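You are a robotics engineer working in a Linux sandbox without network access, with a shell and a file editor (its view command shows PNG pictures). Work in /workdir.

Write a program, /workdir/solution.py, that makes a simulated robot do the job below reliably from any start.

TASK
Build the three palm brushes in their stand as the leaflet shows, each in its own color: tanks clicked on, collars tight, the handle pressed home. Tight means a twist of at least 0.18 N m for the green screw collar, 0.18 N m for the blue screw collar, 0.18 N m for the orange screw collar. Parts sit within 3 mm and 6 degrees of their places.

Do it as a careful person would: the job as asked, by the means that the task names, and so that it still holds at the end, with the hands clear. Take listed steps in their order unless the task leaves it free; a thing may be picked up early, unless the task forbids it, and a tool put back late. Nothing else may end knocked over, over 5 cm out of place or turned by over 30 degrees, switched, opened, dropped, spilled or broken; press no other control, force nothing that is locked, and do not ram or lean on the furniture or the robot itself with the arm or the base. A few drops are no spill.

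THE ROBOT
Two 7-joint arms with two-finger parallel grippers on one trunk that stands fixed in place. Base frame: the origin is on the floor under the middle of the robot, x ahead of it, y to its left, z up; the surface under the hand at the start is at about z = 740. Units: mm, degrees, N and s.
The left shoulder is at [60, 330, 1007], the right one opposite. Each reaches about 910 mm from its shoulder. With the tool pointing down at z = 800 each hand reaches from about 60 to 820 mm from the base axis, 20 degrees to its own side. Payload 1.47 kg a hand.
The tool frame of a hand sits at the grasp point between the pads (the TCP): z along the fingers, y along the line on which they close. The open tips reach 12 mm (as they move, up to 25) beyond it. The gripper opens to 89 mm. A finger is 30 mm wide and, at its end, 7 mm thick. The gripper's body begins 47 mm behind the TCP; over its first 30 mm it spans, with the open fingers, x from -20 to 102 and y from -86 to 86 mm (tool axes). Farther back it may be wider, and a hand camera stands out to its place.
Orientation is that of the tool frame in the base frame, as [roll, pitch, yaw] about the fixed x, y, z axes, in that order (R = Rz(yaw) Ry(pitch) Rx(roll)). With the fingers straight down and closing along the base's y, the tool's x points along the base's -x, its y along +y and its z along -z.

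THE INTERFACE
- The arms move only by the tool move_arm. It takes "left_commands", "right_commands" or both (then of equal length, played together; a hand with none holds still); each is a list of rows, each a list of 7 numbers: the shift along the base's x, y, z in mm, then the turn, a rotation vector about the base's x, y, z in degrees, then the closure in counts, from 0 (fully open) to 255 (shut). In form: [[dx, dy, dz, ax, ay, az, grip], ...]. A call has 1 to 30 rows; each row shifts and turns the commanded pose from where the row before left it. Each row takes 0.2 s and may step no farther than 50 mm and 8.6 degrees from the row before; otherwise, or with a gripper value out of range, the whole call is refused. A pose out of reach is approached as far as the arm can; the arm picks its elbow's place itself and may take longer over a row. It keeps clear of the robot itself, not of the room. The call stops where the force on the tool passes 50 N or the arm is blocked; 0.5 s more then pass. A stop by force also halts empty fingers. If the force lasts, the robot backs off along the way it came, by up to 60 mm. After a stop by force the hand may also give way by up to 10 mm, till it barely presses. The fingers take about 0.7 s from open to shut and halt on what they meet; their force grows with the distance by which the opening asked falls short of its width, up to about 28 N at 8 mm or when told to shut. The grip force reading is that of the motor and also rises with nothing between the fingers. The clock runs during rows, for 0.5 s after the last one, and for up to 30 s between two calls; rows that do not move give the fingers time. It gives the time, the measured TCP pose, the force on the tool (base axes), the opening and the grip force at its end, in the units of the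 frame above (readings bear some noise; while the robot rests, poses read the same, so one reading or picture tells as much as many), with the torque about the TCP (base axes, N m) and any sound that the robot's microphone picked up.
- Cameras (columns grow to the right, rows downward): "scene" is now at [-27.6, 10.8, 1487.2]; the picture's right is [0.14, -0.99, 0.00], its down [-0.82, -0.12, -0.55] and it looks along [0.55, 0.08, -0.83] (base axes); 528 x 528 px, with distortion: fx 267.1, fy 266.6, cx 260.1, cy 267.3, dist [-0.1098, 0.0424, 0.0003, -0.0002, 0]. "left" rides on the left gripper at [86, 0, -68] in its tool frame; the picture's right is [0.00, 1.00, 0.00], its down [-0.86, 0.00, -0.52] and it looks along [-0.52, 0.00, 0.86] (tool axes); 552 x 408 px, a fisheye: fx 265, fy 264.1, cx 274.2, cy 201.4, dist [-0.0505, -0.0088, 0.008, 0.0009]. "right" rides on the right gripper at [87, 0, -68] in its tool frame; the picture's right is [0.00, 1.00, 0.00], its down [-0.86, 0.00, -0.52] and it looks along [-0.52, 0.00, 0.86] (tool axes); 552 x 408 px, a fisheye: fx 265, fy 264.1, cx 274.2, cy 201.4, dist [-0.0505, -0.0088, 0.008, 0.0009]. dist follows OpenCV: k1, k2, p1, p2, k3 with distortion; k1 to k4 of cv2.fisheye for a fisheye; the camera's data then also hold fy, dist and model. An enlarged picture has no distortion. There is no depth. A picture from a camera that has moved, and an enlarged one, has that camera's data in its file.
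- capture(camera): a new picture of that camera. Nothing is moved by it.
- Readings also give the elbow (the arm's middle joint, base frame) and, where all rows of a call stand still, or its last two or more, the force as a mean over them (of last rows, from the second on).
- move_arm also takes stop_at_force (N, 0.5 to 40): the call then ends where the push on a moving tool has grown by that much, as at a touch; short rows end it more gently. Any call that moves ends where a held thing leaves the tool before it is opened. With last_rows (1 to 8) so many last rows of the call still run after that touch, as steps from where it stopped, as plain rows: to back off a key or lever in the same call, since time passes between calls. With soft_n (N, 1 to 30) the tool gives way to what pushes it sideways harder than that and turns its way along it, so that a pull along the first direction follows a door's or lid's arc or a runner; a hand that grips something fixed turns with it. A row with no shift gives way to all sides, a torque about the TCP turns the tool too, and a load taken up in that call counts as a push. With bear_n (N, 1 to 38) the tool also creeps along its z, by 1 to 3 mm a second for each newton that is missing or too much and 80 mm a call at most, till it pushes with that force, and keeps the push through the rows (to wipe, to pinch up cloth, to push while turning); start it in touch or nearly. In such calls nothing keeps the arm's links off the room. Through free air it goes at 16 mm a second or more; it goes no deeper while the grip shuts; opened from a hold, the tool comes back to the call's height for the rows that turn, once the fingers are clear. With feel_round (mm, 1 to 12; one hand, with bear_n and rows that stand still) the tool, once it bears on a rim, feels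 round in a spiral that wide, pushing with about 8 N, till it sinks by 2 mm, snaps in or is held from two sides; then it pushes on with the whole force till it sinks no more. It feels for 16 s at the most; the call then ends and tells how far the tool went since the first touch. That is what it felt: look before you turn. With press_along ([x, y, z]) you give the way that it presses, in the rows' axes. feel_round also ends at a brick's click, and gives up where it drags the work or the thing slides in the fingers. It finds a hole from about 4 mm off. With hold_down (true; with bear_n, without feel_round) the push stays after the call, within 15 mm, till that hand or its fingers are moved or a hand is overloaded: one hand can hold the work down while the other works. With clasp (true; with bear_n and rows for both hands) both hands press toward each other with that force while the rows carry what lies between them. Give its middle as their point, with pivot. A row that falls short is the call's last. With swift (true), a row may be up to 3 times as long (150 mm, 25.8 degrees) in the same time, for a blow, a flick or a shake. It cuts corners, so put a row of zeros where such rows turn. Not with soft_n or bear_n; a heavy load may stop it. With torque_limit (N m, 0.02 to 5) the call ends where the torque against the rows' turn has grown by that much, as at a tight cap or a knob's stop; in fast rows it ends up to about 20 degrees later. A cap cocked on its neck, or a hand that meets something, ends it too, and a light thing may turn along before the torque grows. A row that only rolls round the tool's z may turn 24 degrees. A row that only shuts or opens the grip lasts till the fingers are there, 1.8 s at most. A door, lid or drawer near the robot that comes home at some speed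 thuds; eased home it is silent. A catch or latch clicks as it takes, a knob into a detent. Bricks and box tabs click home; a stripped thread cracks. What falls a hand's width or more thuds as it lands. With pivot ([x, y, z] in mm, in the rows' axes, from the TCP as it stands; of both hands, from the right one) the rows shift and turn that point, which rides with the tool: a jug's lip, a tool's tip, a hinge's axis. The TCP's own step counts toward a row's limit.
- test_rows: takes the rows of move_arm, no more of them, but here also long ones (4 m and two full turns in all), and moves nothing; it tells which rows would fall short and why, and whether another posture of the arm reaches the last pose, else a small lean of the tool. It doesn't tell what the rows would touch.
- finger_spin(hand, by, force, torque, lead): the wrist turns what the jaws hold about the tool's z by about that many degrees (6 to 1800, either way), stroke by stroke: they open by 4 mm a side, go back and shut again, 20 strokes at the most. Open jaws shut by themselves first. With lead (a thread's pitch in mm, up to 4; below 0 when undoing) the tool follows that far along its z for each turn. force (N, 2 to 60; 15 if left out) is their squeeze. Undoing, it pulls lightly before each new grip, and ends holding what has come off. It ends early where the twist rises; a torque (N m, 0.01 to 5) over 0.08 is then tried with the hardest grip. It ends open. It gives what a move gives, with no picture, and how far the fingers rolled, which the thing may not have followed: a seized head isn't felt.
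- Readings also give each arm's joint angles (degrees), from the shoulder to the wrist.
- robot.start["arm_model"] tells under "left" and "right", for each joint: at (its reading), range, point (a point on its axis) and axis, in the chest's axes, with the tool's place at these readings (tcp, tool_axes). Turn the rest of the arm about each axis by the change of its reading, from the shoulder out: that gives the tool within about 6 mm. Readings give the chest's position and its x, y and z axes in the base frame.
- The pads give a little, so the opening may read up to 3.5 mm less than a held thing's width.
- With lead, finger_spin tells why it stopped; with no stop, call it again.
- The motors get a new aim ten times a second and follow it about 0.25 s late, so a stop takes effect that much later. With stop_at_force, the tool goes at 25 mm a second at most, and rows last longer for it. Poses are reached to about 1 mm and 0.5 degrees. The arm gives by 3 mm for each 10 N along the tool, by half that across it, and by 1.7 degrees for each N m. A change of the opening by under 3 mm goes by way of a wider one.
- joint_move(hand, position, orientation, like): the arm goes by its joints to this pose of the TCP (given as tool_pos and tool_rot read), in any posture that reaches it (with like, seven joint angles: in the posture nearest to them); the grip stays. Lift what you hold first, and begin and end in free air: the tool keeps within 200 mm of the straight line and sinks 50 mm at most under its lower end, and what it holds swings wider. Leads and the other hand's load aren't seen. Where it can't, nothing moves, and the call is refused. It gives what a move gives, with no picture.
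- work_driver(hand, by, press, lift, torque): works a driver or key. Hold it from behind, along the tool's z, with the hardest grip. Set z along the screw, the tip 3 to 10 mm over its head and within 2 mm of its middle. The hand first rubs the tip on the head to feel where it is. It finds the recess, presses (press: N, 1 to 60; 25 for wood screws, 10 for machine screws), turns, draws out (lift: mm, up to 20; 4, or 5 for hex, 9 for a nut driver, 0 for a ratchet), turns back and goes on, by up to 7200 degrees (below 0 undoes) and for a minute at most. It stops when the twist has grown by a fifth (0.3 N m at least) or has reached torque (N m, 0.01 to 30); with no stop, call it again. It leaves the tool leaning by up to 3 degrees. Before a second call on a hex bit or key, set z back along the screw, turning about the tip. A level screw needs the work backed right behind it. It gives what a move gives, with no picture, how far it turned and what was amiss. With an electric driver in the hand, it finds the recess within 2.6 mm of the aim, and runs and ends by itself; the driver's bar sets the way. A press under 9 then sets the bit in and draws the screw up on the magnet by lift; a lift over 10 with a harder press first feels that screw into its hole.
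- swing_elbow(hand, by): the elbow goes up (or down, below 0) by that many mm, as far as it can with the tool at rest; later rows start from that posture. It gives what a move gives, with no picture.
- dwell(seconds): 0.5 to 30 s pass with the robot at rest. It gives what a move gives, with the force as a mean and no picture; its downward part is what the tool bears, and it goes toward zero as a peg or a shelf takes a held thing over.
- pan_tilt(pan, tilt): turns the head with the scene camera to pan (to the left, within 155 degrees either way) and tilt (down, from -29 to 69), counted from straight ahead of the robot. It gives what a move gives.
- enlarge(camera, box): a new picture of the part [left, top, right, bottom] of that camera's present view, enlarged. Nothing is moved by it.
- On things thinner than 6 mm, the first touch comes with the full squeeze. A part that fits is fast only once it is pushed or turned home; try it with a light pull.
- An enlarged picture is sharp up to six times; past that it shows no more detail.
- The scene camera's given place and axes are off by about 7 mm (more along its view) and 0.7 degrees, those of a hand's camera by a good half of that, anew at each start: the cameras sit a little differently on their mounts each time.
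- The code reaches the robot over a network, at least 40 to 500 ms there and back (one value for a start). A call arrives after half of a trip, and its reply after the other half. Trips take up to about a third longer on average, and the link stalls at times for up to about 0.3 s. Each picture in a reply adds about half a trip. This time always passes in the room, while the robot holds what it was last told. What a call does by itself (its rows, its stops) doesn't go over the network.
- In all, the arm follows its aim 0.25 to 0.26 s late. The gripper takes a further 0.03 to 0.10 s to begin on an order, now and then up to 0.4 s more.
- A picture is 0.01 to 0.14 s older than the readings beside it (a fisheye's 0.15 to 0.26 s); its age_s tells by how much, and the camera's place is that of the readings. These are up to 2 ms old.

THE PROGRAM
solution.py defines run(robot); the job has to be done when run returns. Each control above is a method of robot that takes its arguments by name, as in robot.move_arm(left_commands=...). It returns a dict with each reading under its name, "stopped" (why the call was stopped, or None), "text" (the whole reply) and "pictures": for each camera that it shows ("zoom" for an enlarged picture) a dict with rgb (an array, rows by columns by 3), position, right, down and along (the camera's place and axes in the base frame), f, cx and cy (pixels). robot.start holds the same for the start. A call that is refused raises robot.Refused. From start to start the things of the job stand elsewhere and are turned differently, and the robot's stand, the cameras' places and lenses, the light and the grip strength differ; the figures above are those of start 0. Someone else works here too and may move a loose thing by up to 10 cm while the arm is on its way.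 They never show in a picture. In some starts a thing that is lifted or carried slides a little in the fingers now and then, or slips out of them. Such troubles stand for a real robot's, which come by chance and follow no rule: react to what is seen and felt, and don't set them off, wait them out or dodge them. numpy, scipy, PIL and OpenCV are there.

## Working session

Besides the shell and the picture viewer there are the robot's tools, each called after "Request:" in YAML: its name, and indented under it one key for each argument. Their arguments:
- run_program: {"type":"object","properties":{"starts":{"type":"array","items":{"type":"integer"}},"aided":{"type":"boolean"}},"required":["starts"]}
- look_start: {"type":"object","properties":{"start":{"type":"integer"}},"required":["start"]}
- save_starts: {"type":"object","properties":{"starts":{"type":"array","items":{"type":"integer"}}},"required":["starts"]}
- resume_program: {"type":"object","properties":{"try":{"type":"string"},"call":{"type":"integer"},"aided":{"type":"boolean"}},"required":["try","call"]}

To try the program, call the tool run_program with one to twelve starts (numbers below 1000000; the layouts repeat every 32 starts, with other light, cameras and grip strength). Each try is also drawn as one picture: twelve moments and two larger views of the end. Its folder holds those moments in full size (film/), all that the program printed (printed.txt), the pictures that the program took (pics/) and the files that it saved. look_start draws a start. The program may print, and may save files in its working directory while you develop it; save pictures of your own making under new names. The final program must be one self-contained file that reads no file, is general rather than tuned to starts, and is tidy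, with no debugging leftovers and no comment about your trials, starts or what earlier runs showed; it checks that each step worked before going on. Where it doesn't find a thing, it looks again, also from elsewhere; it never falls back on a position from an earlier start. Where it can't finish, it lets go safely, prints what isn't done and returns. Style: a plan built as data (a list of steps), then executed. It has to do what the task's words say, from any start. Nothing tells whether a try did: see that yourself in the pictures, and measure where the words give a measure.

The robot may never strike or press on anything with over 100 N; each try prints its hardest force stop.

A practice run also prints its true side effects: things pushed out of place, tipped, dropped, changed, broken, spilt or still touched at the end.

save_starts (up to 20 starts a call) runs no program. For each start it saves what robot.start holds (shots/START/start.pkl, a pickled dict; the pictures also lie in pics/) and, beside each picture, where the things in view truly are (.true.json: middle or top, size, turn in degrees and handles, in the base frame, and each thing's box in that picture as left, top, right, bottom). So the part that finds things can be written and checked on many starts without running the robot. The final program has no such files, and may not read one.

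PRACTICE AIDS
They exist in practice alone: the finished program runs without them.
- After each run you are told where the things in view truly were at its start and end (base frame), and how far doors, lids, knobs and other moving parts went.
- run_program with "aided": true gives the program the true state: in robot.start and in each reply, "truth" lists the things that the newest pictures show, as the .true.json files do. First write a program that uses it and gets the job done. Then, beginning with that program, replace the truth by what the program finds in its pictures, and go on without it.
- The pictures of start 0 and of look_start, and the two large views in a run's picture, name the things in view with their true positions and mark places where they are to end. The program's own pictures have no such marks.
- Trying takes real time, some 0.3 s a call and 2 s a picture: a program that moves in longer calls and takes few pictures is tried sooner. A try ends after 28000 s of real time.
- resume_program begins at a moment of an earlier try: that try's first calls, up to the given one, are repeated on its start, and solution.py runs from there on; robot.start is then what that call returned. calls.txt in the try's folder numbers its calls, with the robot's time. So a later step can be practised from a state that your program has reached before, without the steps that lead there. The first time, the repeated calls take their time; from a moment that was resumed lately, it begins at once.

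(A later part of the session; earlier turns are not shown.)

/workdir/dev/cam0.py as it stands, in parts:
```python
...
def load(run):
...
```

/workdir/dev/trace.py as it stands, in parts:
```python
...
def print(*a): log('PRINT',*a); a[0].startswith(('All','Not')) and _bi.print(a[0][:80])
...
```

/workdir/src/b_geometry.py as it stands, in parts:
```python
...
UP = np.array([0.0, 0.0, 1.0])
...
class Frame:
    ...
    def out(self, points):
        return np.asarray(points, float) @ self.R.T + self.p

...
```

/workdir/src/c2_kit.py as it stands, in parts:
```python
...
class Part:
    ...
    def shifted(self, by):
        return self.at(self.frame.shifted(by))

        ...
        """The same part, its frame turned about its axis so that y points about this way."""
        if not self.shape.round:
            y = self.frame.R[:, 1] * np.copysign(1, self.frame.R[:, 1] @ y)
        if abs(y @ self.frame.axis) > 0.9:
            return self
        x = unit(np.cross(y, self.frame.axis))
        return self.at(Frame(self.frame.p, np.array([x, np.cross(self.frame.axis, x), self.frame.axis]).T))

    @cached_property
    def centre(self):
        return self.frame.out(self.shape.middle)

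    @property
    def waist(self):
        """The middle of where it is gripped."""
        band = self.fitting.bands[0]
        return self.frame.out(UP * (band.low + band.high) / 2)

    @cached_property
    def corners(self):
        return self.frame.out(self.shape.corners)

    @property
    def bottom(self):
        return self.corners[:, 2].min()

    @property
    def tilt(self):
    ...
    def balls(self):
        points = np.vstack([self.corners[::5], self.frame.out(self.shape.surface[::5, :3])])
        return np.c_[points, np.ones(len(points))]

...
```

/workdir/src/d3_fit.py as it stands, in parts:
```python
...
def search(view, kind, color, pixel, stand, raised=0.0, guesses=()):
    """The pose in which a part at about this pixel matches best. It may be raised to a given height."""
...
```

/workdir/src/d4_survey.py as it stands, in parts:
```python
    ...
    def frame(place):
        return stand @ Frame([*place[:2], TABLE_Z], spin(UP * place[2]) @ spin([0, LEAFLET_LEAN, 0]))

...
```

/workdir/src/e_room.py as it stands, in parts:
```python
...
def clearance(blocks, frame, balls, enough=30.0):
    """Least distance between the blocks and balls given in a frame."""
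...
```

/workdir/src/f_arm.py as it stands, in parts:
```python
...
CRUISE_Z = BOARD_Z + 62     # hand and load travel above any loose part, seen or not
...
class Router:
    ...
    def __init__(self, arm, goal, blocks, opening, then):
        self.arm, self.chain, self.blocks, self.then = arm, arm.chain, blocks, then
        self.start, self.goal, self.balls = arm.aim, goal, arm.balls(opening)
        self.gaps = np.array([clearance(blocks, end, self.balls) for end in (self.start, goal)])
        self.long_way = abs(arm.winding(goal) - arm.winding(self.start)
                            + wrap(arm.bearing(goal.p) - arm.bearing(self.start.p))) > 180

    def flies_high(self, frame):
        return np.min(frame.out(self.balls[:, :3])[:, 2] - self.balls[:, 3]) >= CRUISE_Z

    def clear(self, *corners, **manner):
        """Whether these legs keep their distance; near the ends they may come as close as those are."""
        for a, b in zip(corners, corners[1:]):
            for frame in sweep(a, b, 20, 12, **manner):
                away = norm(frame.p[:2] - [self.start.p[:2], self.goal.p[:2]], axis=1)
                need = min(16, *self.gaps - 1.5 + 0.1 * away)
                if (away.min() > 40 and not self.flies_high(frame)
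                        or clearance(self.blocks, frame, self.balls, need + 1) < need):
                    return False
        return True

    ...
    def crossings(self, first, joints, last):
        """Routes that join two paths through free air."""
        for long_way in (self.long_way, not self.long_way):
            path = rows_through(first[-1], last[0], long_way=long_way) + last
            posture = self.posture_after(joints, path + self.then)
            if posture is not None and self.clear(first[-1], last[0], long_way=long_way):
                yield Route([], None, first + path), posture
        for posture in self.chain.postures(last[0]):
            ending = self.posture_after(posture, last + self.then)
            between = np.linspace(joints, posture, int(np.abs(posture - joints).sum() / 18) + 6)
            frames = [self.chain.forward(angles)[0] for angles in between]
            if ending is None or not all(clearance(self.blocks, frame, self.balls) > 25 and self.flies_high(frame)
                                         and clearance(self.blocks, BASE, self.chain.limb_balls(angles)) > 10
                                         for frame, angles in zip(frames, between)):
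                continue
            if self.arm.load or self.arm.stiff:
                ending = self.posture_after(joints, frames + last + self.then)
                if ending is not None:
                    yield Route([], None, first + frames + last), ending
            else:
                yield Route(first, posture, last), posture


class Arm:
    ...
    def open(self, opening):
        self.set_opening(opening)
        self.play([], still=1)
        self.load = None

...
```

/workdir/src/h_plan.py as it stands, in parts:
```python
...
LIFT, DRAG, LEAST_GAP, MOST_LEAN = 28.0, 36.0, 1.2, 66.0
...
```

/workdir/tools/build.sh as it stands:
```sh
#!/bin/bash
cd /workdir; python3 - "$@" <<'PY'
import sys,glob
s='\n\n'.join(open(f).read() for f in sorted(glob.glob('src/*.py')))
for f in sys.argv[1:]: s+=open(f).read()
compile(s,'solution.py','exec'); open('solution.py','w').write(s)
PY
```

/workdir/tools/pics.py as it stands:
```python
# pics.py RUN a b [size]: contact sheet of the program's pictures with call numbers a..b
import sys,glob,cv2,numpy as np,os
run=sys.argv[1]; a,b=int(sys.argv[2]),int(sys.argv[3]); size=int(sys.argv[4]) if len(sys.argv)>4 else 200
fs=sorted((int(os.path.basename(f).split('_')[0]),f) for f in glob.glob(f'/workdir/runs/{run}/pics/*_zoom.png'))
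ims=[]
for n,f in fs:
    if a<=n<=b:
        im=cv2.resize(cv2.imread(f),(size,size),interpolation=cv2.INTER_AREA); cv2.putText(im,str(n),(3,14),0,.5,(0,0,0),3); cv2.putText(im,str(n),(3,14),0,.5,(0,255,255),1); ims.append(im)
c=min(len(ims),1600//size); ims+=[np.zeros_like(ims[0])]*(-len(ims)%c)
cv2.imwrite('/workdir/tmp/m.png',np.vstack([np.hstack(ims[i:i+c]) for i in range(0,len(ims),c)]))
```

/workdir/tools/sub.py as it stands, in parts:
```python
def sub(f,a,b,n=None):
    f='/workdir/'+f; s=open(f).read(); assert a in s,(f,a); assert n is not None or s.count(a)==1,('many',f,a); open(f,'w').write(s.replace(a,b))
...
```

```bash
cd /workdir; sleep 200; cat tmp/ex_old.log tmp/ex_new.log; cat > tools/excmp.py <<'EOF'
import pickle,numpy as np
from numpy.linalg import norm
np.set_printoptions(precision=1,suppress=True,linewidth=200)
A,B=(pickle.load(open(f'/workdir/tmp/ex_{x}.pkl','rb')) for x in('old','new'))
def e(r): return f"{r[0]} {r[1]:.2f} t{r[3]:.0f} "+(f"err {norm(r[2]-r[4][0]):.1f}/t{r[4][1]}" if r[4] else str(r[2]))
n=0
for k in A:
    if k not in B: continue
    n+=1
    for X,Y,w in((A,B,'old'),(B,A,'new')):
        for r in X[k]:
            if not any(q[0]==r[0] and norm(q[2]-r[2])<(6 if k[1]=='survey' else 1) and abs(q[3]-r[3])<(25 if k[1]=='survey' else 4) for q in Y[k]): print(k,w,e(r))
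    if k[1]!='survey':
        a,b=A[k][0],B[k][0]
        if b[4] and norm(b[2]-b[4][0])>4 and b[1]>.35: print('   WRONG',k,e(a),'->',e(b))
print(n,len(A),len(B))
EOF
python3 tools/excmp.py
```

```text
real	10m26.945s
user	10m7.035s
sys	0m13.026s

real	10m5.141s
user	9m49.085s
sys	0m9.265s
('022_start0', 'survey') old orange head 0.69 t180 err 6.1/t0
('022_start0', 'survey') old green collar 0.65 t63 err 9.7/t29
('022_start0', 'survey') old green head 0.58 t180 err 8.3/t0
('022_start0', 'survey') new orange head 0.75 t0 err 0.7/t0
('022_start0', 'survey') new green collar 0.75 t28 err 1.0/t29
('022_start0', 'survey') new green head 0.73 t0 err 0.2/t0
('022_start13', 'survey') old orange head 0.65 t180 err 5.7/t0
('022_start13', 'survey') new orange head 0.88 t0 err 0.4/t0
('028_start103', 'survey') old orange head 0.62 t180 err 5.7/t0
('028_start103', 'survey') new orange head 0.80 t0 err 0.3/t0
('028_start105', 'survey') old green collar 0.52 t86 err 271.2/t0
('028_start105', 'survey') new green collar 0.69 t0 err 0.9/t0
('028_start96', 'survey') new orange button 0.48 t180 err 320.0/t36
('031_start102', 'survey') old blue head 0.55 t180 err 6.8/t0
('031_start102', 'survey') new blue head 0.71 t0 err 0.3/t0
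('031_start109', 'survey') old orange head 0.71 t176 err 5.2/t0
('031_start109', 'survey') new orange collar 0.83 t0 [350.1 -49.4 760. ]
('031_start109', 'survey') new orange head 0.74 t0 err 0.7/t0
('031_start111', 'survey') old orange head 0.62 t180 err 6.5/t0
('031_start111', 'survey') new orange head 0.74 t0 err 0.8/t0
('031_start97', 'survey') new orange collar 0.70 t126 [326.4 -36.1 775.7]
560 560 560
```

```bash
cd /workdir && ls runs/032_start137/pics | grep png | sed 's/_zoom.png//' | sort -n | tr '\n' ' '; python3 tools/pics.py 032_start137 85 380 160
```

```text
000_left.png 000_right.png 000_scene.png 006 007 008 012 016 019 029 032 036 039 045 049 052 062 065 069 072 076 077 078 079 080 081 085 089 092 096 100 111 122 126 139 142 145 149 152 155 159 160 161 164 174 184 188 197 205 208 218 225 229 237 244 247 256 263 267 275 278 282 289 292 305 308 320 334 335 339 345 352 363 366 374 385 388 391 399 410 413 420 431 436 446 456 459 467 475 484 493 504 507 515 525 529 538 546 549 558 568 571 579 589 592 601 607 630 652 671 707 746 776 783 786 789 792 795 803 813 816 820 
```

View /workdir/tmp/m.png

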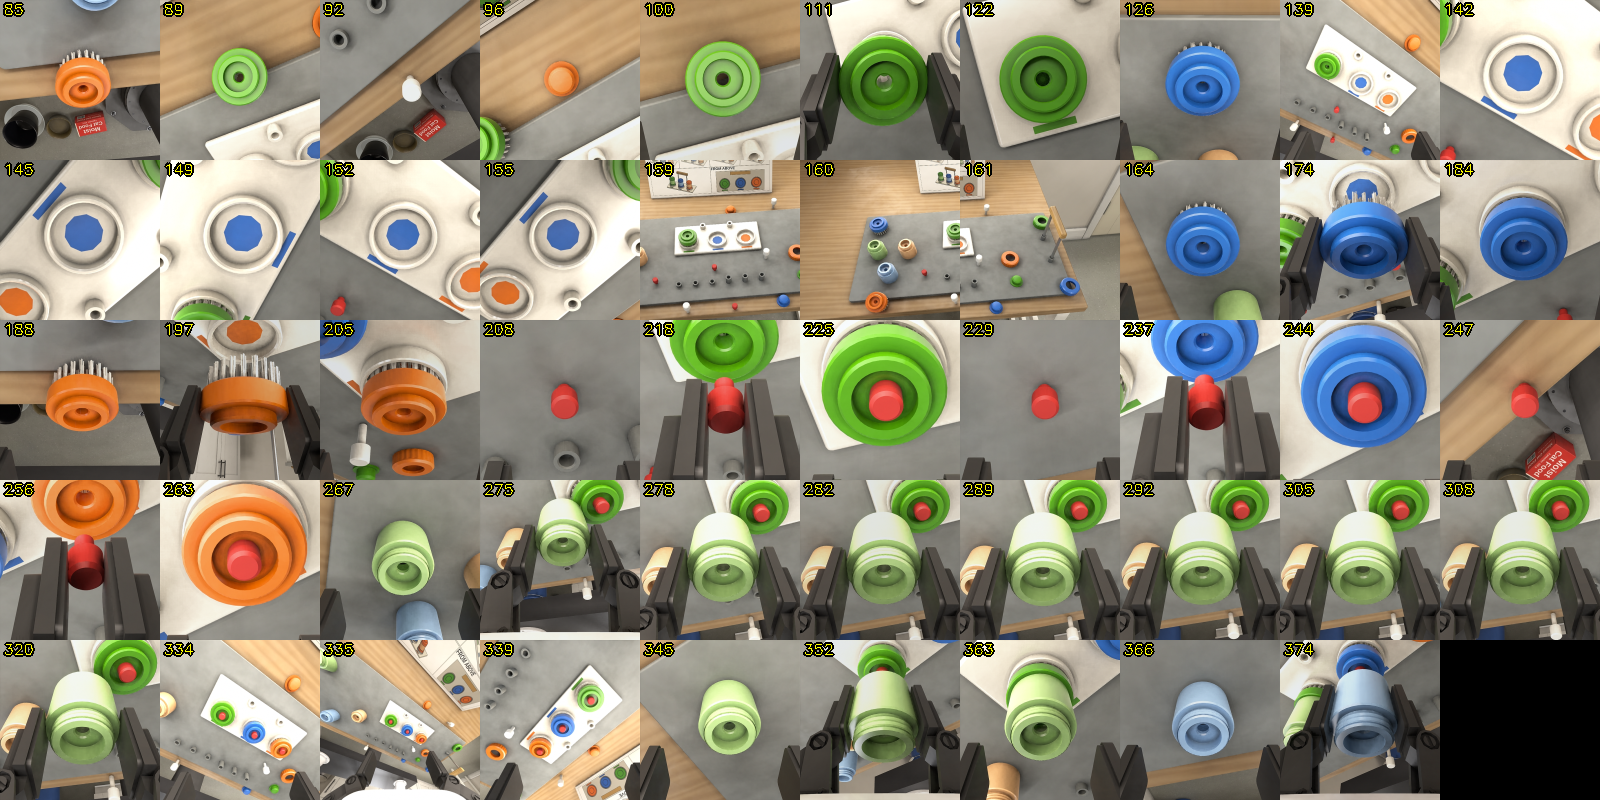

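```bash
cd /workdir && for n in 263 267 275 278 282 352; do cat runs/032_start137/pics/${n}_zoom.json; echo; done; sed -n 260,283p runs/032_start137/calls.txt | tr '\n' ';'; grep -h " cal " runs/028_start105/out.txt; python3 - <<'EOF'
import cv2,numpy as np
r='/workdir/runs/032_start137/pics/'
ims=[cv2.resize(cv2.imread(r+f'{n:03d}_zoom.png'),(500,500)) for n in (159,267,275,278,334,335)]
cv2.imwrite('/workdir/tmp/m.png',np.vstack([np.hstack(ims[:3]),np.hstack(ims[3:])]))
EOF
```

```text
{"position": [637.1, -131.5, 958.9], "right": [-0.4972, -0.8676, 0.0077], "down": [-0.7399, 0.4285, 0.5186], "along": [-0.4533, 0.2523, -0.8549], "f": 1470.8, "cx": 259.4, "cy": 369.6, "age_s": 0.185}
{"position": [602.7, 340.1, 918.5], "right": [0.2615, -0.9652, -0.0007], "down": [-0.8258, -0.2241, 0.5175], "along": [-0.4997, -0.1347, -0.8557], "f": 687.3, "cx": 270.1, "cy": 273.9, "age_s": 0.191}
{"position": [643.4, 59.8, 922.0], "right": [-0.2596, -0.9657, -0.0], "down": [-0.8242, 0.2216, 0.5211], "along": [-0.5032, 0.1353, -0.8535], "f": 469.5, "cx": 276.4, "cy": 96.1, "age_s": 0.18}
{"position": [635.9, 62.9, 952.3], "right": [-0.2603, -0.9655, 0.0084], "down": [-0.8617, 0.2362, 0.4491], "along": [-0.4357, 0.1097, -0.8934], "f": 618.0, "cx": 274.9, "cy": 154.7, "age_s": 0.194}
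{"position": [638.6, 62.5, 954.9], "right": [-0.2606, -0.9653, 0.0115], "down": [-0.8556, 0.2365, 0.4604], "along": [-0.4472, 0.1101, -0.8876], "f": 639.6, "cx": 276.5, "cy": 153.6, "age_s": 0.182}
{"position": [624.0, -14.3, 922.9], "right": [-0.6933, -0.7207, -0.0058], "down": [-0.6173, 0.5898, 0.5207], "along": [-0.3718, 0.3646, -0.8537], "f": 473.4, "cx": 274.8, "cy": 96.8, "age_s": 0.186}
260 350.1 s move_arm;261 352.0 s move_arm;262 353.0 s move_arm;263 354.0 s move_arm;264 355.0 s move_arm;265 356.0 s move_arm;266 358.0 s move_arm;267 359.7 s move_arm;268 376.9 s move_arm;269 378.7 s move_arm;270 378.8 s enlarge;271 379.6 s test_rows;272 381.0 s move_arm;273 381.1 s enlarge;274 382.5 s move_arm;275 384.1 s move_arm;276 385.1 s move_arm;277 386.1 s move_arm;278 387.2 s move_arm;279 388.2 s move_arm;280 390.2 s move_arm;281 391.8 s move_arm;282 409.0 s move_arm;283 410.8 s move_arm;#34 28s/26  cal [558.   -5.1  -0. ] -0.04
#63 52s/44  cal [558.   -5.1  -0. ] -0.03
```

View /workdir/tmp/m.png

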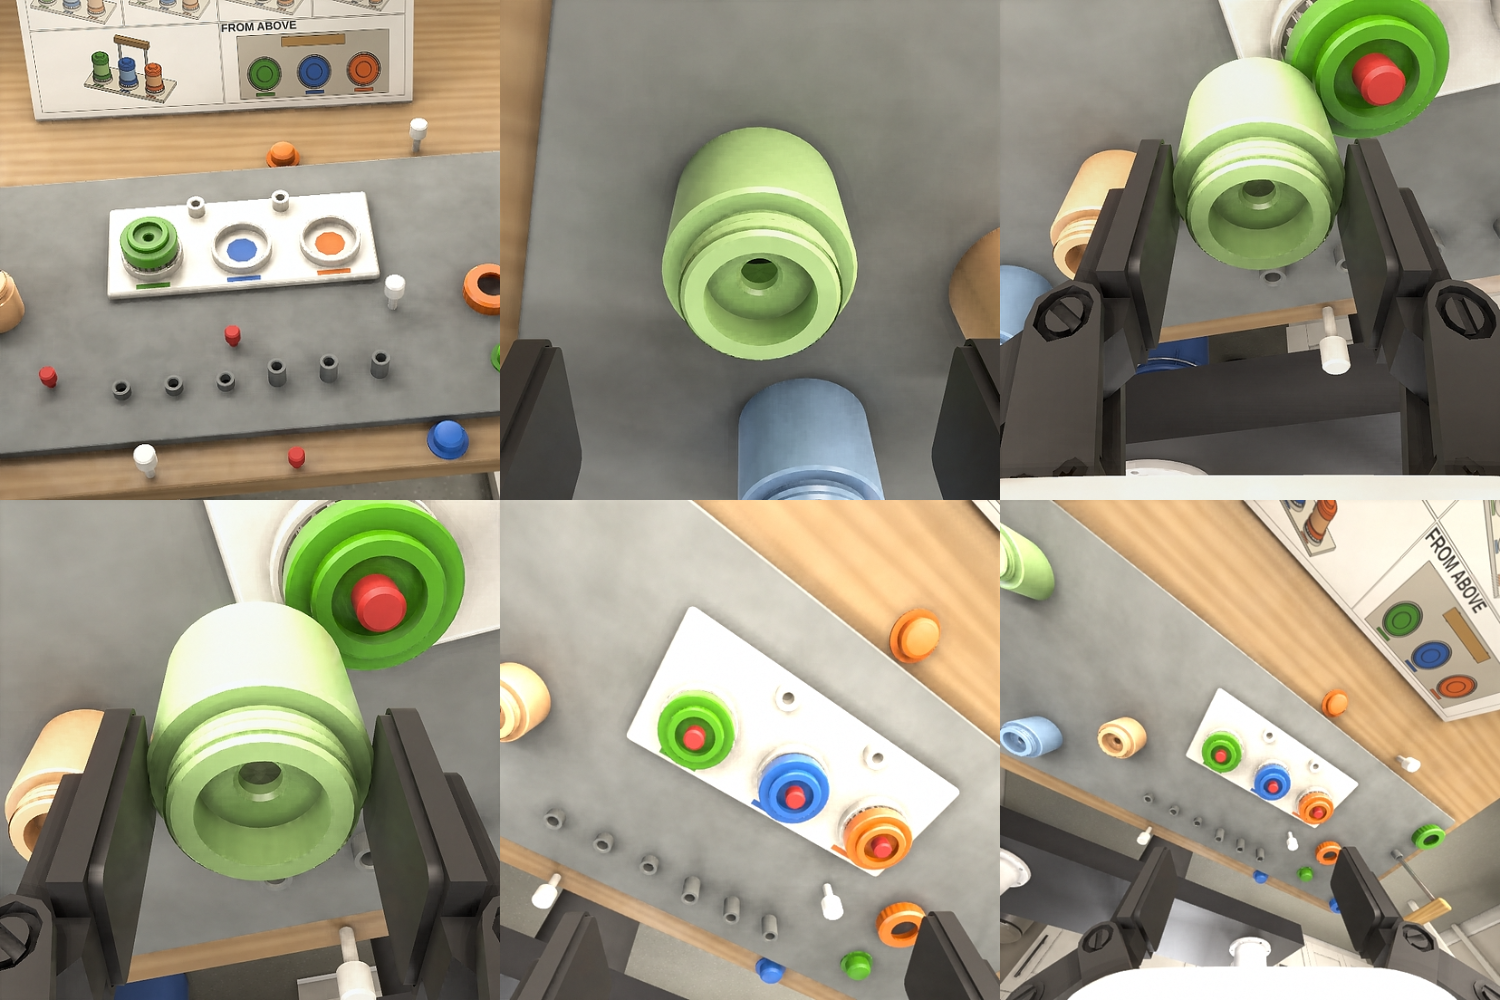

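```bash
cd /workdir; cat src/h_plan.py src/g_bench.py; grep -n "balls()" src/*.py
```

```text
# ------------------------------------------------------------------ choosing grasps and placings

# What a grasp can be good for, with the cost of the detour that this means.
PURPOSES = {"seat": 0, "upright": 100, "lying": 200}
FALLS = {"seat": [0], "upright": [0], "lying": [0, 2.5, 5, 8]}  # how far above its place a part may be let go
SKEWS = (0, 15, -15, 25, 30, -30, 35, -45, 45, -55, 60, -60, 75, -75, 90, -90, 120, -120, 125, -145, 150, -150)
LIFT, DRAG, LEAST_GAP, MOST_LEAN = 28.0, 36.0, 1.2, 66.0

Grasp = namedtuple("Grasp", [
    "cost", "arm", "tool", "width", "opening",
    "blind",    # whether the camera sees badly from its standoff
    "way",      # how the hand moves first with the part
], defaults=[UP * LIFT])
Placing = namedtuple("Placing", "purpose fitting goal tool route")


def skewed(skew):
    """Tool axes in a part's frame: the fingers close across its axis and lean against it by skew."""
    return spin([0, skew, 0]) @ downward(0)


@lru_cache(None)
def holds(kind, band, skew, purpose):
    """Where the TCP may lie in a part's frame for a grasp, and what each falls short by; the best first."""
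    shape, fitting, axes, tip = SHAPES[kind], FITTINGS[kind], skewed(skew), tip_reach(band.width)
    middle = UP * (band.low + band.high) / 2
    places = middle - lattice(np.arange(-16, 17, 2), [0], tip - np.arange(-8, 21, 0.75))[:, :3] @ axes.T

    def on_pad(points, side, end):
        x, _, z = np.moveaxis((points - places[:, None]) @ axes, 2, 0)
        return (np.abs(x) < PAD_HALF_WIDTH + side) & (z < tip + end) & (z > tip - PAD_LENGTH + 6), x, tip - z

    touch, across, depth = on_pad(UP * np.arange(band.low + 0.25, band.high, 0.5)[:, None], -3, -0.8)
    length = touch.sum(axis=1) / 2
    across, depth = (np.sum(values * touch, axis=1) / np.maximum(2 * length, 1) for values in (across, depth))
    lack = 40 / (np.minimum(length, 16) + 1) + 0.3 * np.abs(across) + 0.1 * np.abs(depth - 16)
    wider = shape.edges[np.abs(shape.edges[:, 1]) > band.width / 2 + 0.5, :3]
    good = (length >= 2.5) & ~on_pad(wider, 1, 0.9)[0].any(axis=1)
    x, _, z = np.moveaxis(places[:, None] + vec([-PAD_HALF_WIDTH, 0, tip], [PAD_HALF_WIDTH, 0, tip]) @ axes.T, 2, 0)
    above = {"seat": z - fitting.free + fitting.drop, "upright": z, "lying": x * np.sign(skew) + shape.radius}
    fall = np.maximum(LEAST_GAP + 0.6 - above[purpose].min(axis=1), 0)
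    good, lack = good & (fall <= max(FALLS[purpose])), lack + 1.2 * fall
    order = np.argsort(lack[good])
    return places[good][order], lack[good][order]


def pinches(part, axes):
    """Where the TCP may lie to pinch a part with these tool axes, what each place falls short by, and the width."""
    skin = (part.frame.out(part.shape.edges[:, :3]) - part.centre) @ axes
    x, y, z = skin.T
    width = np.ptp(y)
    tips = lattice(range(-20, 21, 2), [y.min() + width / 2], z.min() + np.arange(4, 30))[:, :3]
    on_pad = (np.abs(x - tips[:, :1]) < PAD_HALF_WIDTH - 3) & (z < tips[:, 2:] - 2)
    tips, on_pad = tips[on_pad.any(axis=1)], on_pad[on_pad.any(axis=1)]
    bulges = np.where(on_pad, np.array([[y], [-y]]), -np.inf)
    touch = bulges > bulges.max(axis=2, keepdims=True) - 0.4
    one, other = touch @ skin / touch.sum(axis=2, keepdims=True)
    short, slant = 1 - (one - other)[:, 1] / width, norm((one - other)[:, ::2], axis=1) / width
    across, _, depth = (tips - (one + other) / 2).T
    lack = 100 * short + 20 * slant + 0.3 * np.abs(across) + 0.3 * np.abs(depth - 16)
    good = (short < 0.08) & (slant < 0.45) & (width < FULL_OPENING - 20)
    return Frame(part.centre, axes).out(tips[good] - UP * tip_reach(width)), lack[good], width


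def cheapest_first(grasps):
    return sorted(filter(None, grasps), key=lambda grasp: grasp.cost)


def end_frames(purpose, part):
    """The ways a part, given as it stands upright, may be turned when it is put down for a purpose."""
    tips = [spin([0, 90, 0]), spin([0, -90, 0])] if purpose == "lying" else [np.eye(3)]
    yaws = range(0, 360, 15 if part.shape.round else 180)
    return [spin(UP * yaw) @ part.frame.R @ tip for yaw in yaws for tip in tips]


def fitting_for(purpose, part):
    """How a part goes in when it is put down for a purpose, or None if it is just set on the ground."""
    return part.fitting if purpose == "seat" else None if part.shape.round else IN_HOLDERS


def room_for(blocks, tool, width, opening):
    """How much room the hand has to come, to close and to lift; or to set down, to open and to leave."""
    shut, wide = hand_balls(width), hand_balls(opening)
    return min([clearance(blocks, tool.shifted(-back * tool.axis), wide, 14) for back in (0, 15, 38, STANDOFF)]
               + [clearance(blocks, tool.shifted(UP * up), shut, 14) for up in (0, LIFT / 2, LIFT)])


class Planner:
    """Finds how a part can get to its seat, if need be by way of a stop on the board."""

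    def __init__(self, bench, arms, seat):
        self.bench, self.arms, self.seat = bench, arms, seat
        self.can_seat, self.surroundings = lru_cache(None)(self.can_seat), lru_cache(None)(self.surroundings)

    def others(self, arm):
        return [block for other in self.arms if other is not arm for block in other.blocks()]

    def can_put(self, arm, goal, grip, width):
        """Whether a hand that has a part in this grip, given in the part's frame, can let it go at a goal."""
        blocks = self.bench.blocks()
        tools = [Frame(goal.frame.p, axes) @ grip for axes in end_frames("upright", goal)]
        return any(room_for(blocks, tool, width, width + 10) > 0
                   and arm.reaches(tool.shifted(UP * 60), tool, standoff(tool))
                   for tool in sorted(tools, key=arm.effort))

    def can_seat(self, arm, band, skew):
        grip = Frame(holds(self.seat.kind, band, skew, "seat")[0][0], skewed(skew))
        return self.can_put(arm, self.seat.shifted(UP * self.seat.fitting.drop), grip, band.width)

    def options(self, part, purposes):
        """Hand, axes and purpose of every grasp to be thought of, each with the least that it costs."""
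        part = part.facing(np.cross(UP, part.frame.axis) if 1 < part.tilt < 179 else level(90))
        for turn, skew in itertools.product(range(0, 360, 15 if part.shape.round else 180), SKEWS):
            frame = part.frame @ Frame(np.zeros(3), spin(UP * turn))
            tool = Frame(part.centre, frame.R @ skewed(skew))
            if angle(tool.axis, -UP) > MOST_LEAN:
                continue
            for arm in self.arms:
                tried = sum(kind == part.kind and angle(axis, UP @ skewed(skew)) < 12 for kind, axis in arm.in_vain)
                effort = arm.effort(tool) + 0.02 * norm(arm.aim.p - tool.p) + 70 * tried
                for purpose, band in itertools.product(purposes, part.fitting.bands):
                    last_lean = skew - np.sign(skew) * 90 if purpose == "lying" else skew
                    if -62 < last_lean < 37 and (skew or purpose != "lying"):
                        yield PURPOSES[purpose] + 0.6 * abs(last_lean) + effort, arm, frame, skew, band, purpose

    def surroundings(self, part):
        """What stands round a part, that with the ground, and what of it the finger tips may meet."""
        things = nearby(self.bench.things(part), part.centre, 350)
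        blocks = self.bench.grounds() + things
        return things, blocks, nearby(blocks, part.centre, part.shape.bound + 45)

    def grasp(self, part, arm, axes, places, costs, width):
        """The best grasp with these tool axes at one of these places, or None."""
        things, blocks, close = self.surroundings(part)
        for opening in width + vec(20, 9):
            tips = np.vstack([lattice(np.linspace(-1, 1, 5) * PAD_HALF_WIDTH, vec(w, w + 14, -w, -w - 14) / 2,
                                      [tip_reach(w)]) for w in (width, opening)])[:, :3] @ axes.T
            gaps = np.min([block.distance(places[:, None] + tips).min(axis=1) for block in close]
                          + [np.full(len(places), 3.0)], axis=0)
            best = np.argmin(costs - gaps + 1000 * (gaps < LEAST_GAP))
            tool = Frame(places[best], axes)
            if (gaps[best] >= LEAST_GAP and room_for(blocks, tool, width, opening) >= LEAST_GAP - 0.1
                    and arm.reaches(standoff(tool), tool, tool.shifted(UP * LIFT))):
                camera = standoff(tool).out(arm.mount.p)
                gaze = np.linspace([*camera, 0], [*part.centre, 12], 12)[:-2]
                blind = clearance(things, BASE, gaze) < 0 or angle(camera - part.centre, UP) > 62
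                tight = 1.2 * (14 - room_for(things, tool, width, opening)) + 0.5 * (width + 20 - opening)
                awkward = not arm.reaches(standoff(tool), tool, at_ease=True)
                return Grasp(costs[best] + tight + 20 * blind + 40 * awkward, arm, tool, width, opening, blind)
        return None

    def grasps(self, part, purposes=tuple(PURPOSES)):
        """The grasps that are possible, the best first."""
        waiting = []
        for cost, arm, frame, skew, band, purpose in sorted(self.options(part, purposes), key=lambda way: way[0]):
            while waiting and waiting[0].cost <= cost + 3:
                yield waiting.pop(0)
            places, lacks = holds(part.kind, band, skew, purpose)
            if len(places) and (purpose != "seat" or self.can_seat(arm, band, skew)):
                grasp = self.grasp(part, arm, frame.R @ skewed(skew), frame.out(places), cost + lacks, band.width)
                waiting = cheapest_first([*waiting, grasp])
        yield from waiting
        if not part.shape.round:
            yield from cheapest_first(self.grasps_across(part))

    def grasps_across(self, handle):
        """Grasps on the bar of the handle when it has fallen over, by which it can be stood up in its holders."""
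        offsets = lattice([0, -7, 7, -14, 14], [0], range(2, 13))[:, :3]
        lacks = 0.3 * np.abs(offsets[:, 0]) - offsets[:, 2]
        for arm, side, yaw in itertools.product(self.arms, (90, -90), (0, 180)):
            tips = Frame(handle.waist, handle.frame.R @ spin([side, 0, 0]) @ downward(yaw))
            tool = tips @ Frame(-UP * tip_reach(BAR_HEIGHT))
            if (angle(tool.axis, -UP) <= MOST_LEAN
                    and self.can_put(arm, self.bench.holders(), handle.frame.inverse() @ tool, BAR_HEIGHT)):
                yield self.grasp(handle, arm, tool.R, tool.out(offsets), arm.effort(tool) + lacks, BAR_HEIGHT)

    def any_grasps(self, part):
        """Grasps that are good enough to move a part: proper ones, then pinches on its outermost points."""
        yield from self.grasps(part, ("upright", "lying"))
        for lean in (0, 25, -25) if part.shape.round else ():
            ways = [(axes, *pinches(part, axes)) for axes in (downward(yaw, lean, yaw) for yaw in range(0, 360, 15))]
            yield from cheapest_first(
                self.grasp(part, arm, axes, places, lacks + arm.effort(Frame(part.centre, axes)), width)
                for axes, places, lacks, width in ways if len(places) for arm in self.arms)

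    def drags(self, part):
        """Ways to set the shut finger tips on top of a part and to drag it into the open."""
        things, blocks, _ = self.surroundings(part)
        walls = things + [ground for ground in self.bench.grounds() if ground.frame.p[2] + 18 > part.bottom]
        crest = part.corners[part.corners[:, 2] > part.corners[:, 2].max() - 0.5].mean(axis=0)

        def freedom(bearing):
            points = part.centre + np.linspace(0, DRAG * level(bearing), 8)
            return np.sqrt(np.clip(np.min([wall.distance(points) for wall in walls], axis=0), 0, 40)).sum()

        for bearing in sorted(self.bench.stand.yaw + np.arange(0, 360, 10), key=freedom, reverse=True)[:12]:
            way = DRAG * level(bearing)
            if beyond(self.bench.stand, part.centre + way, TABLE) > -40:
                continue
            for lean, turn, y, arm in itertools.product((0, 30, 55), (0, 180), (0, 2.5, -2.5, 5, -5), self.arms):
                edge = np.sign(lean) * (13 if turn else -13)
                tool = Frame(crest, downward(bearing + turn, lean, bearing + 180)) @ Frame([edge, y, -tip_reach(0)])
                if (all(room_for(blocks, tool.shifted(share * way), 0, 0) > 0.8 for share in np.linspace(0, 1, 6))
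                        and arm.reaches(standoff(tool), tool, tool.shifted(way), at_ease=True)):
                    yield Grasp(0, arm, tool, 0, 0, True, way)

    def goals(self, arm, purpose):
        """The ways to put down the part in a hand for a purpose: the cost, how it is let go and how it ends."""
        load = arm.load
        place = self.seat if purpose == "seat" or load.shape.round else self.bench.holders()
        spots = [place.frame.p] if fitting_for(purpose, load) else self.bench.free_spots(place.centre)
        for (rank, spot), axes in itertools.product(enumerate(spots), end_frames(purpose, place)):
            goal = load.at(Frame(spot, axes))
            goal = goal.shifted(UP * load.fitting.drop if purpose == "seat" else spot - [*goal.centre[:2], goal.bottom])
            averted = angle(goal.frame.axis, -level(arm.bearing(spot)))     # it will be taken from its top end
            for fall in FALLS[purpose]:
                yield 6 * rank + 0.5 * averted * (purpose == "lying") + 3 * fall, goal.shifted(UP * fall), goal

    def placings(self, arm):
        """Where and how the part in this hand can be put, the best first."""
        load, grip, blocks, width = arm.load, arm.load.frame.inverse(), self.bench.blocks(), arm.opening

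        def possible(purpose, rise):
            ways = [(cost, goal, end, goal.frame @ grip) for cost, goal, end in self.goals(arm, purpose)]
            for _, goal, end, tool in sorted(ways, key=lambda way: way[0] + arm.effort(way[3])):
                if ((angle(tool.axis, -UP) <= MOST_LEAN or fitting_for(purpose, load) is IN_HOLDERS)
                        and room_for(blocks, tool, width, width + 10) >= 0 and clearance(blocks, tool, HAND_BODY) >= 4
                        and arm.reaches(tool.shifted(UP * rise), tool, standoff(tool))
                        and (purpose != "lying" or any(self.grasps(end, ("seat", "upright"))))):
                    yield goal, tool

        for purpose in PURPOSES if load.shape.round else ("seat", "upright"):
            fitting = fitting_for(purpose, load)
            rise = LIFT + (fitting.mouth - fitting.seat if fitting else 0)
            for goal, tool in itertools.islice(possible(purpose, rise), 8):
                route = arm.route(tool.shifted(UP * rise), blocks + self.others(arm), then=(tool, standoff(tool)))
                if route:
                    yield Placing(purpose, fitting, goal, tool, route)
# ------------------------------------------------------------------ what stands where

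STACK = ("head", "valve", "tank", "plunger", "button", "collar")
OWN_COLORS = {"valve": "red", "plunger": "white", "handle": "wood"}


def sight_lines(view, part):
    """Points between a camera and a part, off the part and off what it is stacked with."""
    points = np.linspace(part.corners[::37], view.camera.p, 40).reshape(-1, 3)
    points = points[norm((points - part.centre)[:, :2], axis=1) > 30]
    return np.c_[np.vstack([points, view.camera.p]), np.zeros(len(points) + 1)]


class Bench:
    """The stand, the leaflet and the parts, as they were last seen."""

    def __init__(self, stand, order, leaflet):
        self.stand, self.order, self.leaflet = stand, order, leaflet
        self.loose = []
        self.built = {}     # by kind and by the brush that it belongs to
        self.clicked = {}    # by brush, whether its tank is clicked on; None stands for the handle
        self.stops = []     # where parts have been set down on their way

    def unbuilt(self):
        places = [*itertools.product(STACK, COLORS), ("handle", None)]
        return [(kind, OWN_COLORS.get(kind, brush)) for kind, brush in places if (kind, brush) not in self.built]

    def missing(self):
        return list((Counter(self.unbuilt()) - Counter((part.kind, part.color) for part in self.loose)).elements())

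    def stack(self, brush):
        return [self.built[kind, brush] for kind in FITTINGS if (kind, brush) in self.built]

    def seat(self, kind, brush):
        """The part as it will sit when it has been put in."""
        if kind == "handle":
            place, axes = self.stand.out([SOCKET_X, 0, 0]), self.stand.R @ spin(UP * 90)
        else:
            wide = [part for part in self.stack(brush)[:STACK.index(kind)] if part.shape.radius > 20]
            place, axes = wide[-1].centre if wide else self.seat_centre(brush), self.stand.R
        return Part(kind, OWN_COLORS.get(kind, brush), Frame([*place[:2], FITTINGS[kind].seat], axes))

    def holders(self):
        """The handle as it stands in its holders."""
        return Part("handle", "wood", self.stand.home @ Frame(HANDLE_HOME))

    def seat_centre(self, brush):
        return self.stand.out(seat_place(brush, self.order))

    def move_stand(self, frame):
        stand = Stand(frame, self.stand.home)
        self.built = {place: part.at(stand @ self.stand.inverse() @ part.frame) for place, part in self.built.items()}
        self.stand = stand

    def grounds(self):
        return [Block(self.stand.frame_of(surface) @ Frame([*surface.centre, surface.top - 20]), (*surface.half, 20))
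                for surface in (TABLE, BOARD, PLATE)]

    def things(self, without=None):
        """All that stands on the ground, as obstacles."""
        width, height = LEAFLET_SIZE
        blocks = [Block(self.leaflet @ Frame([15, 0, height / 2]), (21, width / 2 + 8, height / 2 + 10))]
        blocks += [Block(frame @ Frame([x, y, top - 15]), (radius, 15))
                   for frame, posts in ((self.stand, RINGS), (self.stand.home, HOLDERS)) for x, y, radius, top in posts]
        blocks += [block for part in self.loose if part is not without for block in part.blocks(3)]
        return blocks + [block for part in self.built.values() for block in part.blocks()]

    def blocks(self, without=None):
        return self.grounds() + self.things(without)

    def hide_in(self, view, target=None):
        """Leave all that is known out of a view, except for a target and what lies behind it."""
        width, height = LEAFLET_SIZE
        face = self.leaflet.out(lattice([0], np.linspace(-0.5, 0.5, 22) * width, np.linspace(0, height, 16))[:, :3])
        others = [part for part in [*self.loose, *self.built.values()] if part is not target]
        behind = np.zeros_like(view.hidden)
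        for hull, blocks in [(face, self.things()[:1])] + [piece for part in others for piece in part.pieces()]:
            hull = hull[view.camera.into(hull)[:, 2] > 30]
            if len(hull) > 2:
                in_front = target is None or clearance(blocks, BASE, sight_lines(view, target), 1) < 0
                cover(view.hidden if in_front else behind, view.project(hull), 255, 2)
        if target is not None:
            cover(behind, view.project(target.corners), 0, int(12 * view.scale(target.centre)))
            view.hidden |= behind

    def free_spots(self, near, count=10):
        """Level places with room round them, the best first."""
        grid = self.stand.home.out(lattice(range(-165, 100, 20), range(-300, 520, 20), [BOARD_Z + 8])[:, :3])
        room = np.min([block.distance(grid) for block in self.things()], axis=0)
        spots = []
        used = sum(norm(grid - stop, axis=1) < 50 for stop in self.stops[-3:-1])
        for i in np.argsort(0.12 * norm(grid - near, axis=1) - np.minimum(room, 100) + 20 * used):
            grounds = grounds_near(self.stand, grid[i], 42)
            if (room[i] > 42 and grounds in ([BOARD_Z], [TABLE_Z]) and len(spots) < count
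                    and all(norm(grid[i] - spot) > 50 for spot in spots)):
                spots.append(vec(*grid[i, :2], grounds[0]))
        return spots
src/f_arm.py:397:        return balls if self.load is None else np.vstack([balls, self.load.balls()])
src/f_arm.py:402:        return [Cluster(self.tool, self.balls()), Cluster(BASE, limbs)]
```

```bash
cd /workdir && python3 - <<'EOF'
exec(open('tools/sub.py').read())
sub('src/c2_kit.py','''    @cached_property
    def corners(self):''','''    @property
    def slack(self):
        """The extra room that it needs below it when carried: a long part can slide far before it drops."""
        band = self.fitting.bands[0]
        return max(band.high - band.low - 16, 0)

    @cached_property
    def corners(self):''')
sub('src/f_arm.py','''        self.gaps = np.array([clearance(blocks, end, self.balls) for end in (self.start, goal)])
''','''        self.sag = -UP * (arm.load.slack if arm.load else 0)
        self.gaps = np.array([self.gap(end) for end in (self.start, goal)])
''')
sub('src/f_arm.py','''    def flies_high(self, frame):
        return np.min(frame.out(self.balls[:, :3])[:, 2] - self.balls[:, 3]) >= CRUISE_Z
''','''    def gap(self, frame, *enough):
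        return clearance(self.blocks, frame.shifted(self.sag), self.balls, *enough)

    def flies_high(self, frame):
        return np.min(frame.shifted(self.sag).out(self.balls[:, :3])[:, 2] - self.balls[:, 3]) >= CRUISE_Z
''')
sub('src/f_arm.py','''                if (away.min() > 40 and not self.flies_high(frame)
                        or clearance(self.blocks, frame, self.balls, need + 1) < need):
''','''                if away.min() > 40 and not self.flies_high(frame) or self.gap(frame, need + 1) < need:
''')
sub('src/f_arm.py','''clearance(self.blocks, frame, self.balls) > 25''','''self.gap(frame) > 25''')
sub('src/h_plan.py','''rise = LIFT + (fitting''','''rise = LIFT + load.slack + (fitting''')
sub('src/g_bench.py','''self.clicked = {}    # by''','''self.clicked = {}   # by''')
EOF
grep -n -A12 "^def clearance" src/e_room.py; grep -h " held " runs/0[23]*/out.txt | python3 -c "
import sys,re,numpy as np
for l in sys.stdin:
    m=re.search(r'slid \[([^\]]*)\]',l)
    v=np.array(m.group(1).split(),float)
    if np.linalg.norm(v)>5: print(l.strip()[:150])
" | head -40
export OMP_NUM_THREADS=1 OPENBLAS_NUM_THREADS=1
(timeout 500 python3 -u dev/mock.py 1 2 3 > tmp/mock_a.log 2>&1 &) ; timeout 500 python3 -u dev/mock.py -hard 4 5 6 > tmp/mock_b.log 2>&1; tail -n 12 tmp/mock_a.log tmp/mock_b.log | cut -c1-200
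```

```text
35:def clearance(blocks, frame, balls, enough=30.0):
36-    """Least distance between the blocks and balls given in a frame."""
37-    points = frame.out(balls[:, :3])
38-    middles = np.array([block.frame.p for block in blocks]).reshape(-1, 3)
39-    gaps = cdist(middles, points) - balls[:, 3] - np.reshape([block.bound for block in blocks], (-1, 1))
40-    least = enough
41-    for i in np.flatnonzero(gaps.min(axis=1) < enough):
42-        near = gaps[i] < least
43-        if near.any():
44-            least = min(least, (blocks[i].distance(points[near]) - balls[near, 3]).min())
45-    return least
46-
47-
==> tmp/mock_a.log <==
put in the valve of the blue brush: there is no place for the red valve
All three brushes are built and the handle is home.
1 [508.   92.6   0. ] clock 817 picks 23 jm 8 cpu 38
All three brushes are built and the handle is home.
2 [608.   -5.2   0. ] clock 749 picks 19 jm 9 cpu 27
All three brushes are built and the handle is home.
3 [608.  -14.5   0. ] clock 738 picks 19 jm 8 cpu 26

==> tmp/mock_b.log <==
   UNREACH right [-108.6   -1.6  122.5  157.5  -11.5   -8.5  191.1]
All three brushes are built and the handle is home.
4 [558.   26.7   0. ] clock 1026 picks 29 jm 16 cpu 69
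All three brushes are built and the handle is home.
5 [558.   71.2   0. ] clock 1020 picks 29 jm 16 cpu 83
All three brushes are built and the handle is home.
6 [508.    1.5   0. ] clock 946 picks 26 jm 13 cpu 47Traceback (most recent call last):
  File "<string>", line 5, in <module>
    v=np.array(m.group(1).split(),float)
               ^^^^^^^
AttributeError: 'NoneType' object has no attribute 'group'
```

```bash
cd /workdir && grep " held .*slid" runs/0[23]*/out.txt | python3 -c "
import sys,re,numpy as np
n=0
for l in sys.stdin:
    m=re.search(r'slid \[([^\]]*)\]',l); n+=1
    v=np.array(m.group(1).split(),float)
    if np.linalg.norm(v)>4: print(l.strip()[5:170])
print(n)
" | tail -40; grep -h "slipped out" runs/0[23][12578]_*/out.txt | sed 's/.*: the //' | sort | uniq -c
```

```text
020_start0/out.txt:#343 564s/557  held orange button 0.46 [555.3 -43.5 876.8] t7.0 (err -2.7 -1.5 -2.2 t3) slid [-4.5 -0.3  3.2] [-0.   6.9 -0. ]
021_start0/out.txt:#673 1020s/1179  held wood handle 0.51 [612.6 41.4 858.2] t1.4 slid [-0.6  0.6  6.9] [-0.4 -0.5 -0. ]
021_start8/out.txt:#396 563s/526  held white plunger 0.46 [636.5 194.1 794.9] t3.8 (err 4.5 0.1 -0.1 t0) slid [-3.1  0.5  3. ] [ 0.1  3.9 -0.1]
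022_start0/out.txt:#260 363s/527  held blue tank 0.52 [559.1 46.1 853.3] t1.6 (err 1.1 0.1 -0.7 t2) slid [-4.2  0.2 -2.6] [-0.1  1.8  0.1]
022_start10/out.txt:#340 470s/607  held blue tank 0.60 [437.1 170.7 798.8] t91.7 (err -14.9 4.7 -4.2 t90) slid [-11.   -0.3  11.8] [-0.   1.8 -0. ]
023_start9/out.txt:#451 682s/596  held red valve 0.59 [613.8 176.2 794.3] t5.6 (err -0.2 0.2 5.3 t0) slid [ 2.1  0.1 -3.8] [-0.2 -5.5 -0.1]
024_start14/out.txt:#456 690s/742  held orange tank 0.54 [452.4 -41.9 839.3] t0.1 slid [0.  0.2 5.1] [-0.1 -0.  -0. ]
024_start41/out.txt:#456 688s/784  held orange tank 0.62 [559.2 -90.9 844.4] t3.8 slid [1.9 0.3 6.3] [-0.2 -4.  -0. ]
025_start11/out.txt:#305 461s/459  held green tank 0.62 [457.9 79.9 847.2] t0.6 (err -0.1 -0.1 0.2 t0) slid [0.1 0.3 4. ] [ 0.  1. -0.]
026_start70/out.txt:#1706 2375s/2204  held green button 0.64 [607.3 131.3 877.6] t1.0 (err 0.3 0.3 -0.4 t2) slid [1.1 0.4 4.4] [ 0.  1. -0.]
028_start100/out.txt:#757 1206s/1321  held wood handle 0.57 [610.1 89.7 864.0] t7.1 slid [ 5.4 -0.6  0.5] [ 0.6  7.1 -0.4]
028_start100/out.txt:#760 1211s/1325  held wood handle 0.56 [608.8 91.1 857.1] t9.6 slid [9.  0.5 6.3] [-0.5  9.7  0.6]
028_start100/out.txt:#787 1268s/1394  held wood handle 0.55 [610.2 104.9 872.9] t8.3 slid [-17.1  -0.1   0.7] [ 1.  -8.5 -1.1]
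028_start100/out.txt:#801 1297s/1432  held wood handle 0.58 [611.6 76.6 874.1] t5.4 slid [  7.5   0.7 -21.8] [-1.1  5.5  1. ]
031_start102/out.txt:#274 470s/582  held blue tank 0.58 [606.4 53.0 842.8] t21.0 (err -0.6 1.0 -1.2 t21) slid [-4.9 -0.1  8.5] [-0.3 20.9  0.2]
031_start104/out.txt:#243 356s/463  held blue tank 0.60 [556.0 -6.0 844.5] t1.3 (err 0.0 -0.0 0.5 t1) slid [0.1 0.1 5.6] [-0.   1.5  0. ]
031_start104/out.txt:#347 536s/677  held white plunger 0.43 [559.0 215.2 792.2] t3.1 (err 6.0 0.2 -1.8 t1) slid [-1.4  0.5  7.2] [-0.6  3.   0.4]
1030
      1 blue head slipped out
      2 red valve slipped out
      1 white plunger slipped out
      3 wood handle slipped out
```

```bash
cd /workdir && cp -r src tmp/src_bak8 && tools/build.sh dev/hook.py dev/trace.py
```

```text
(no output)
```

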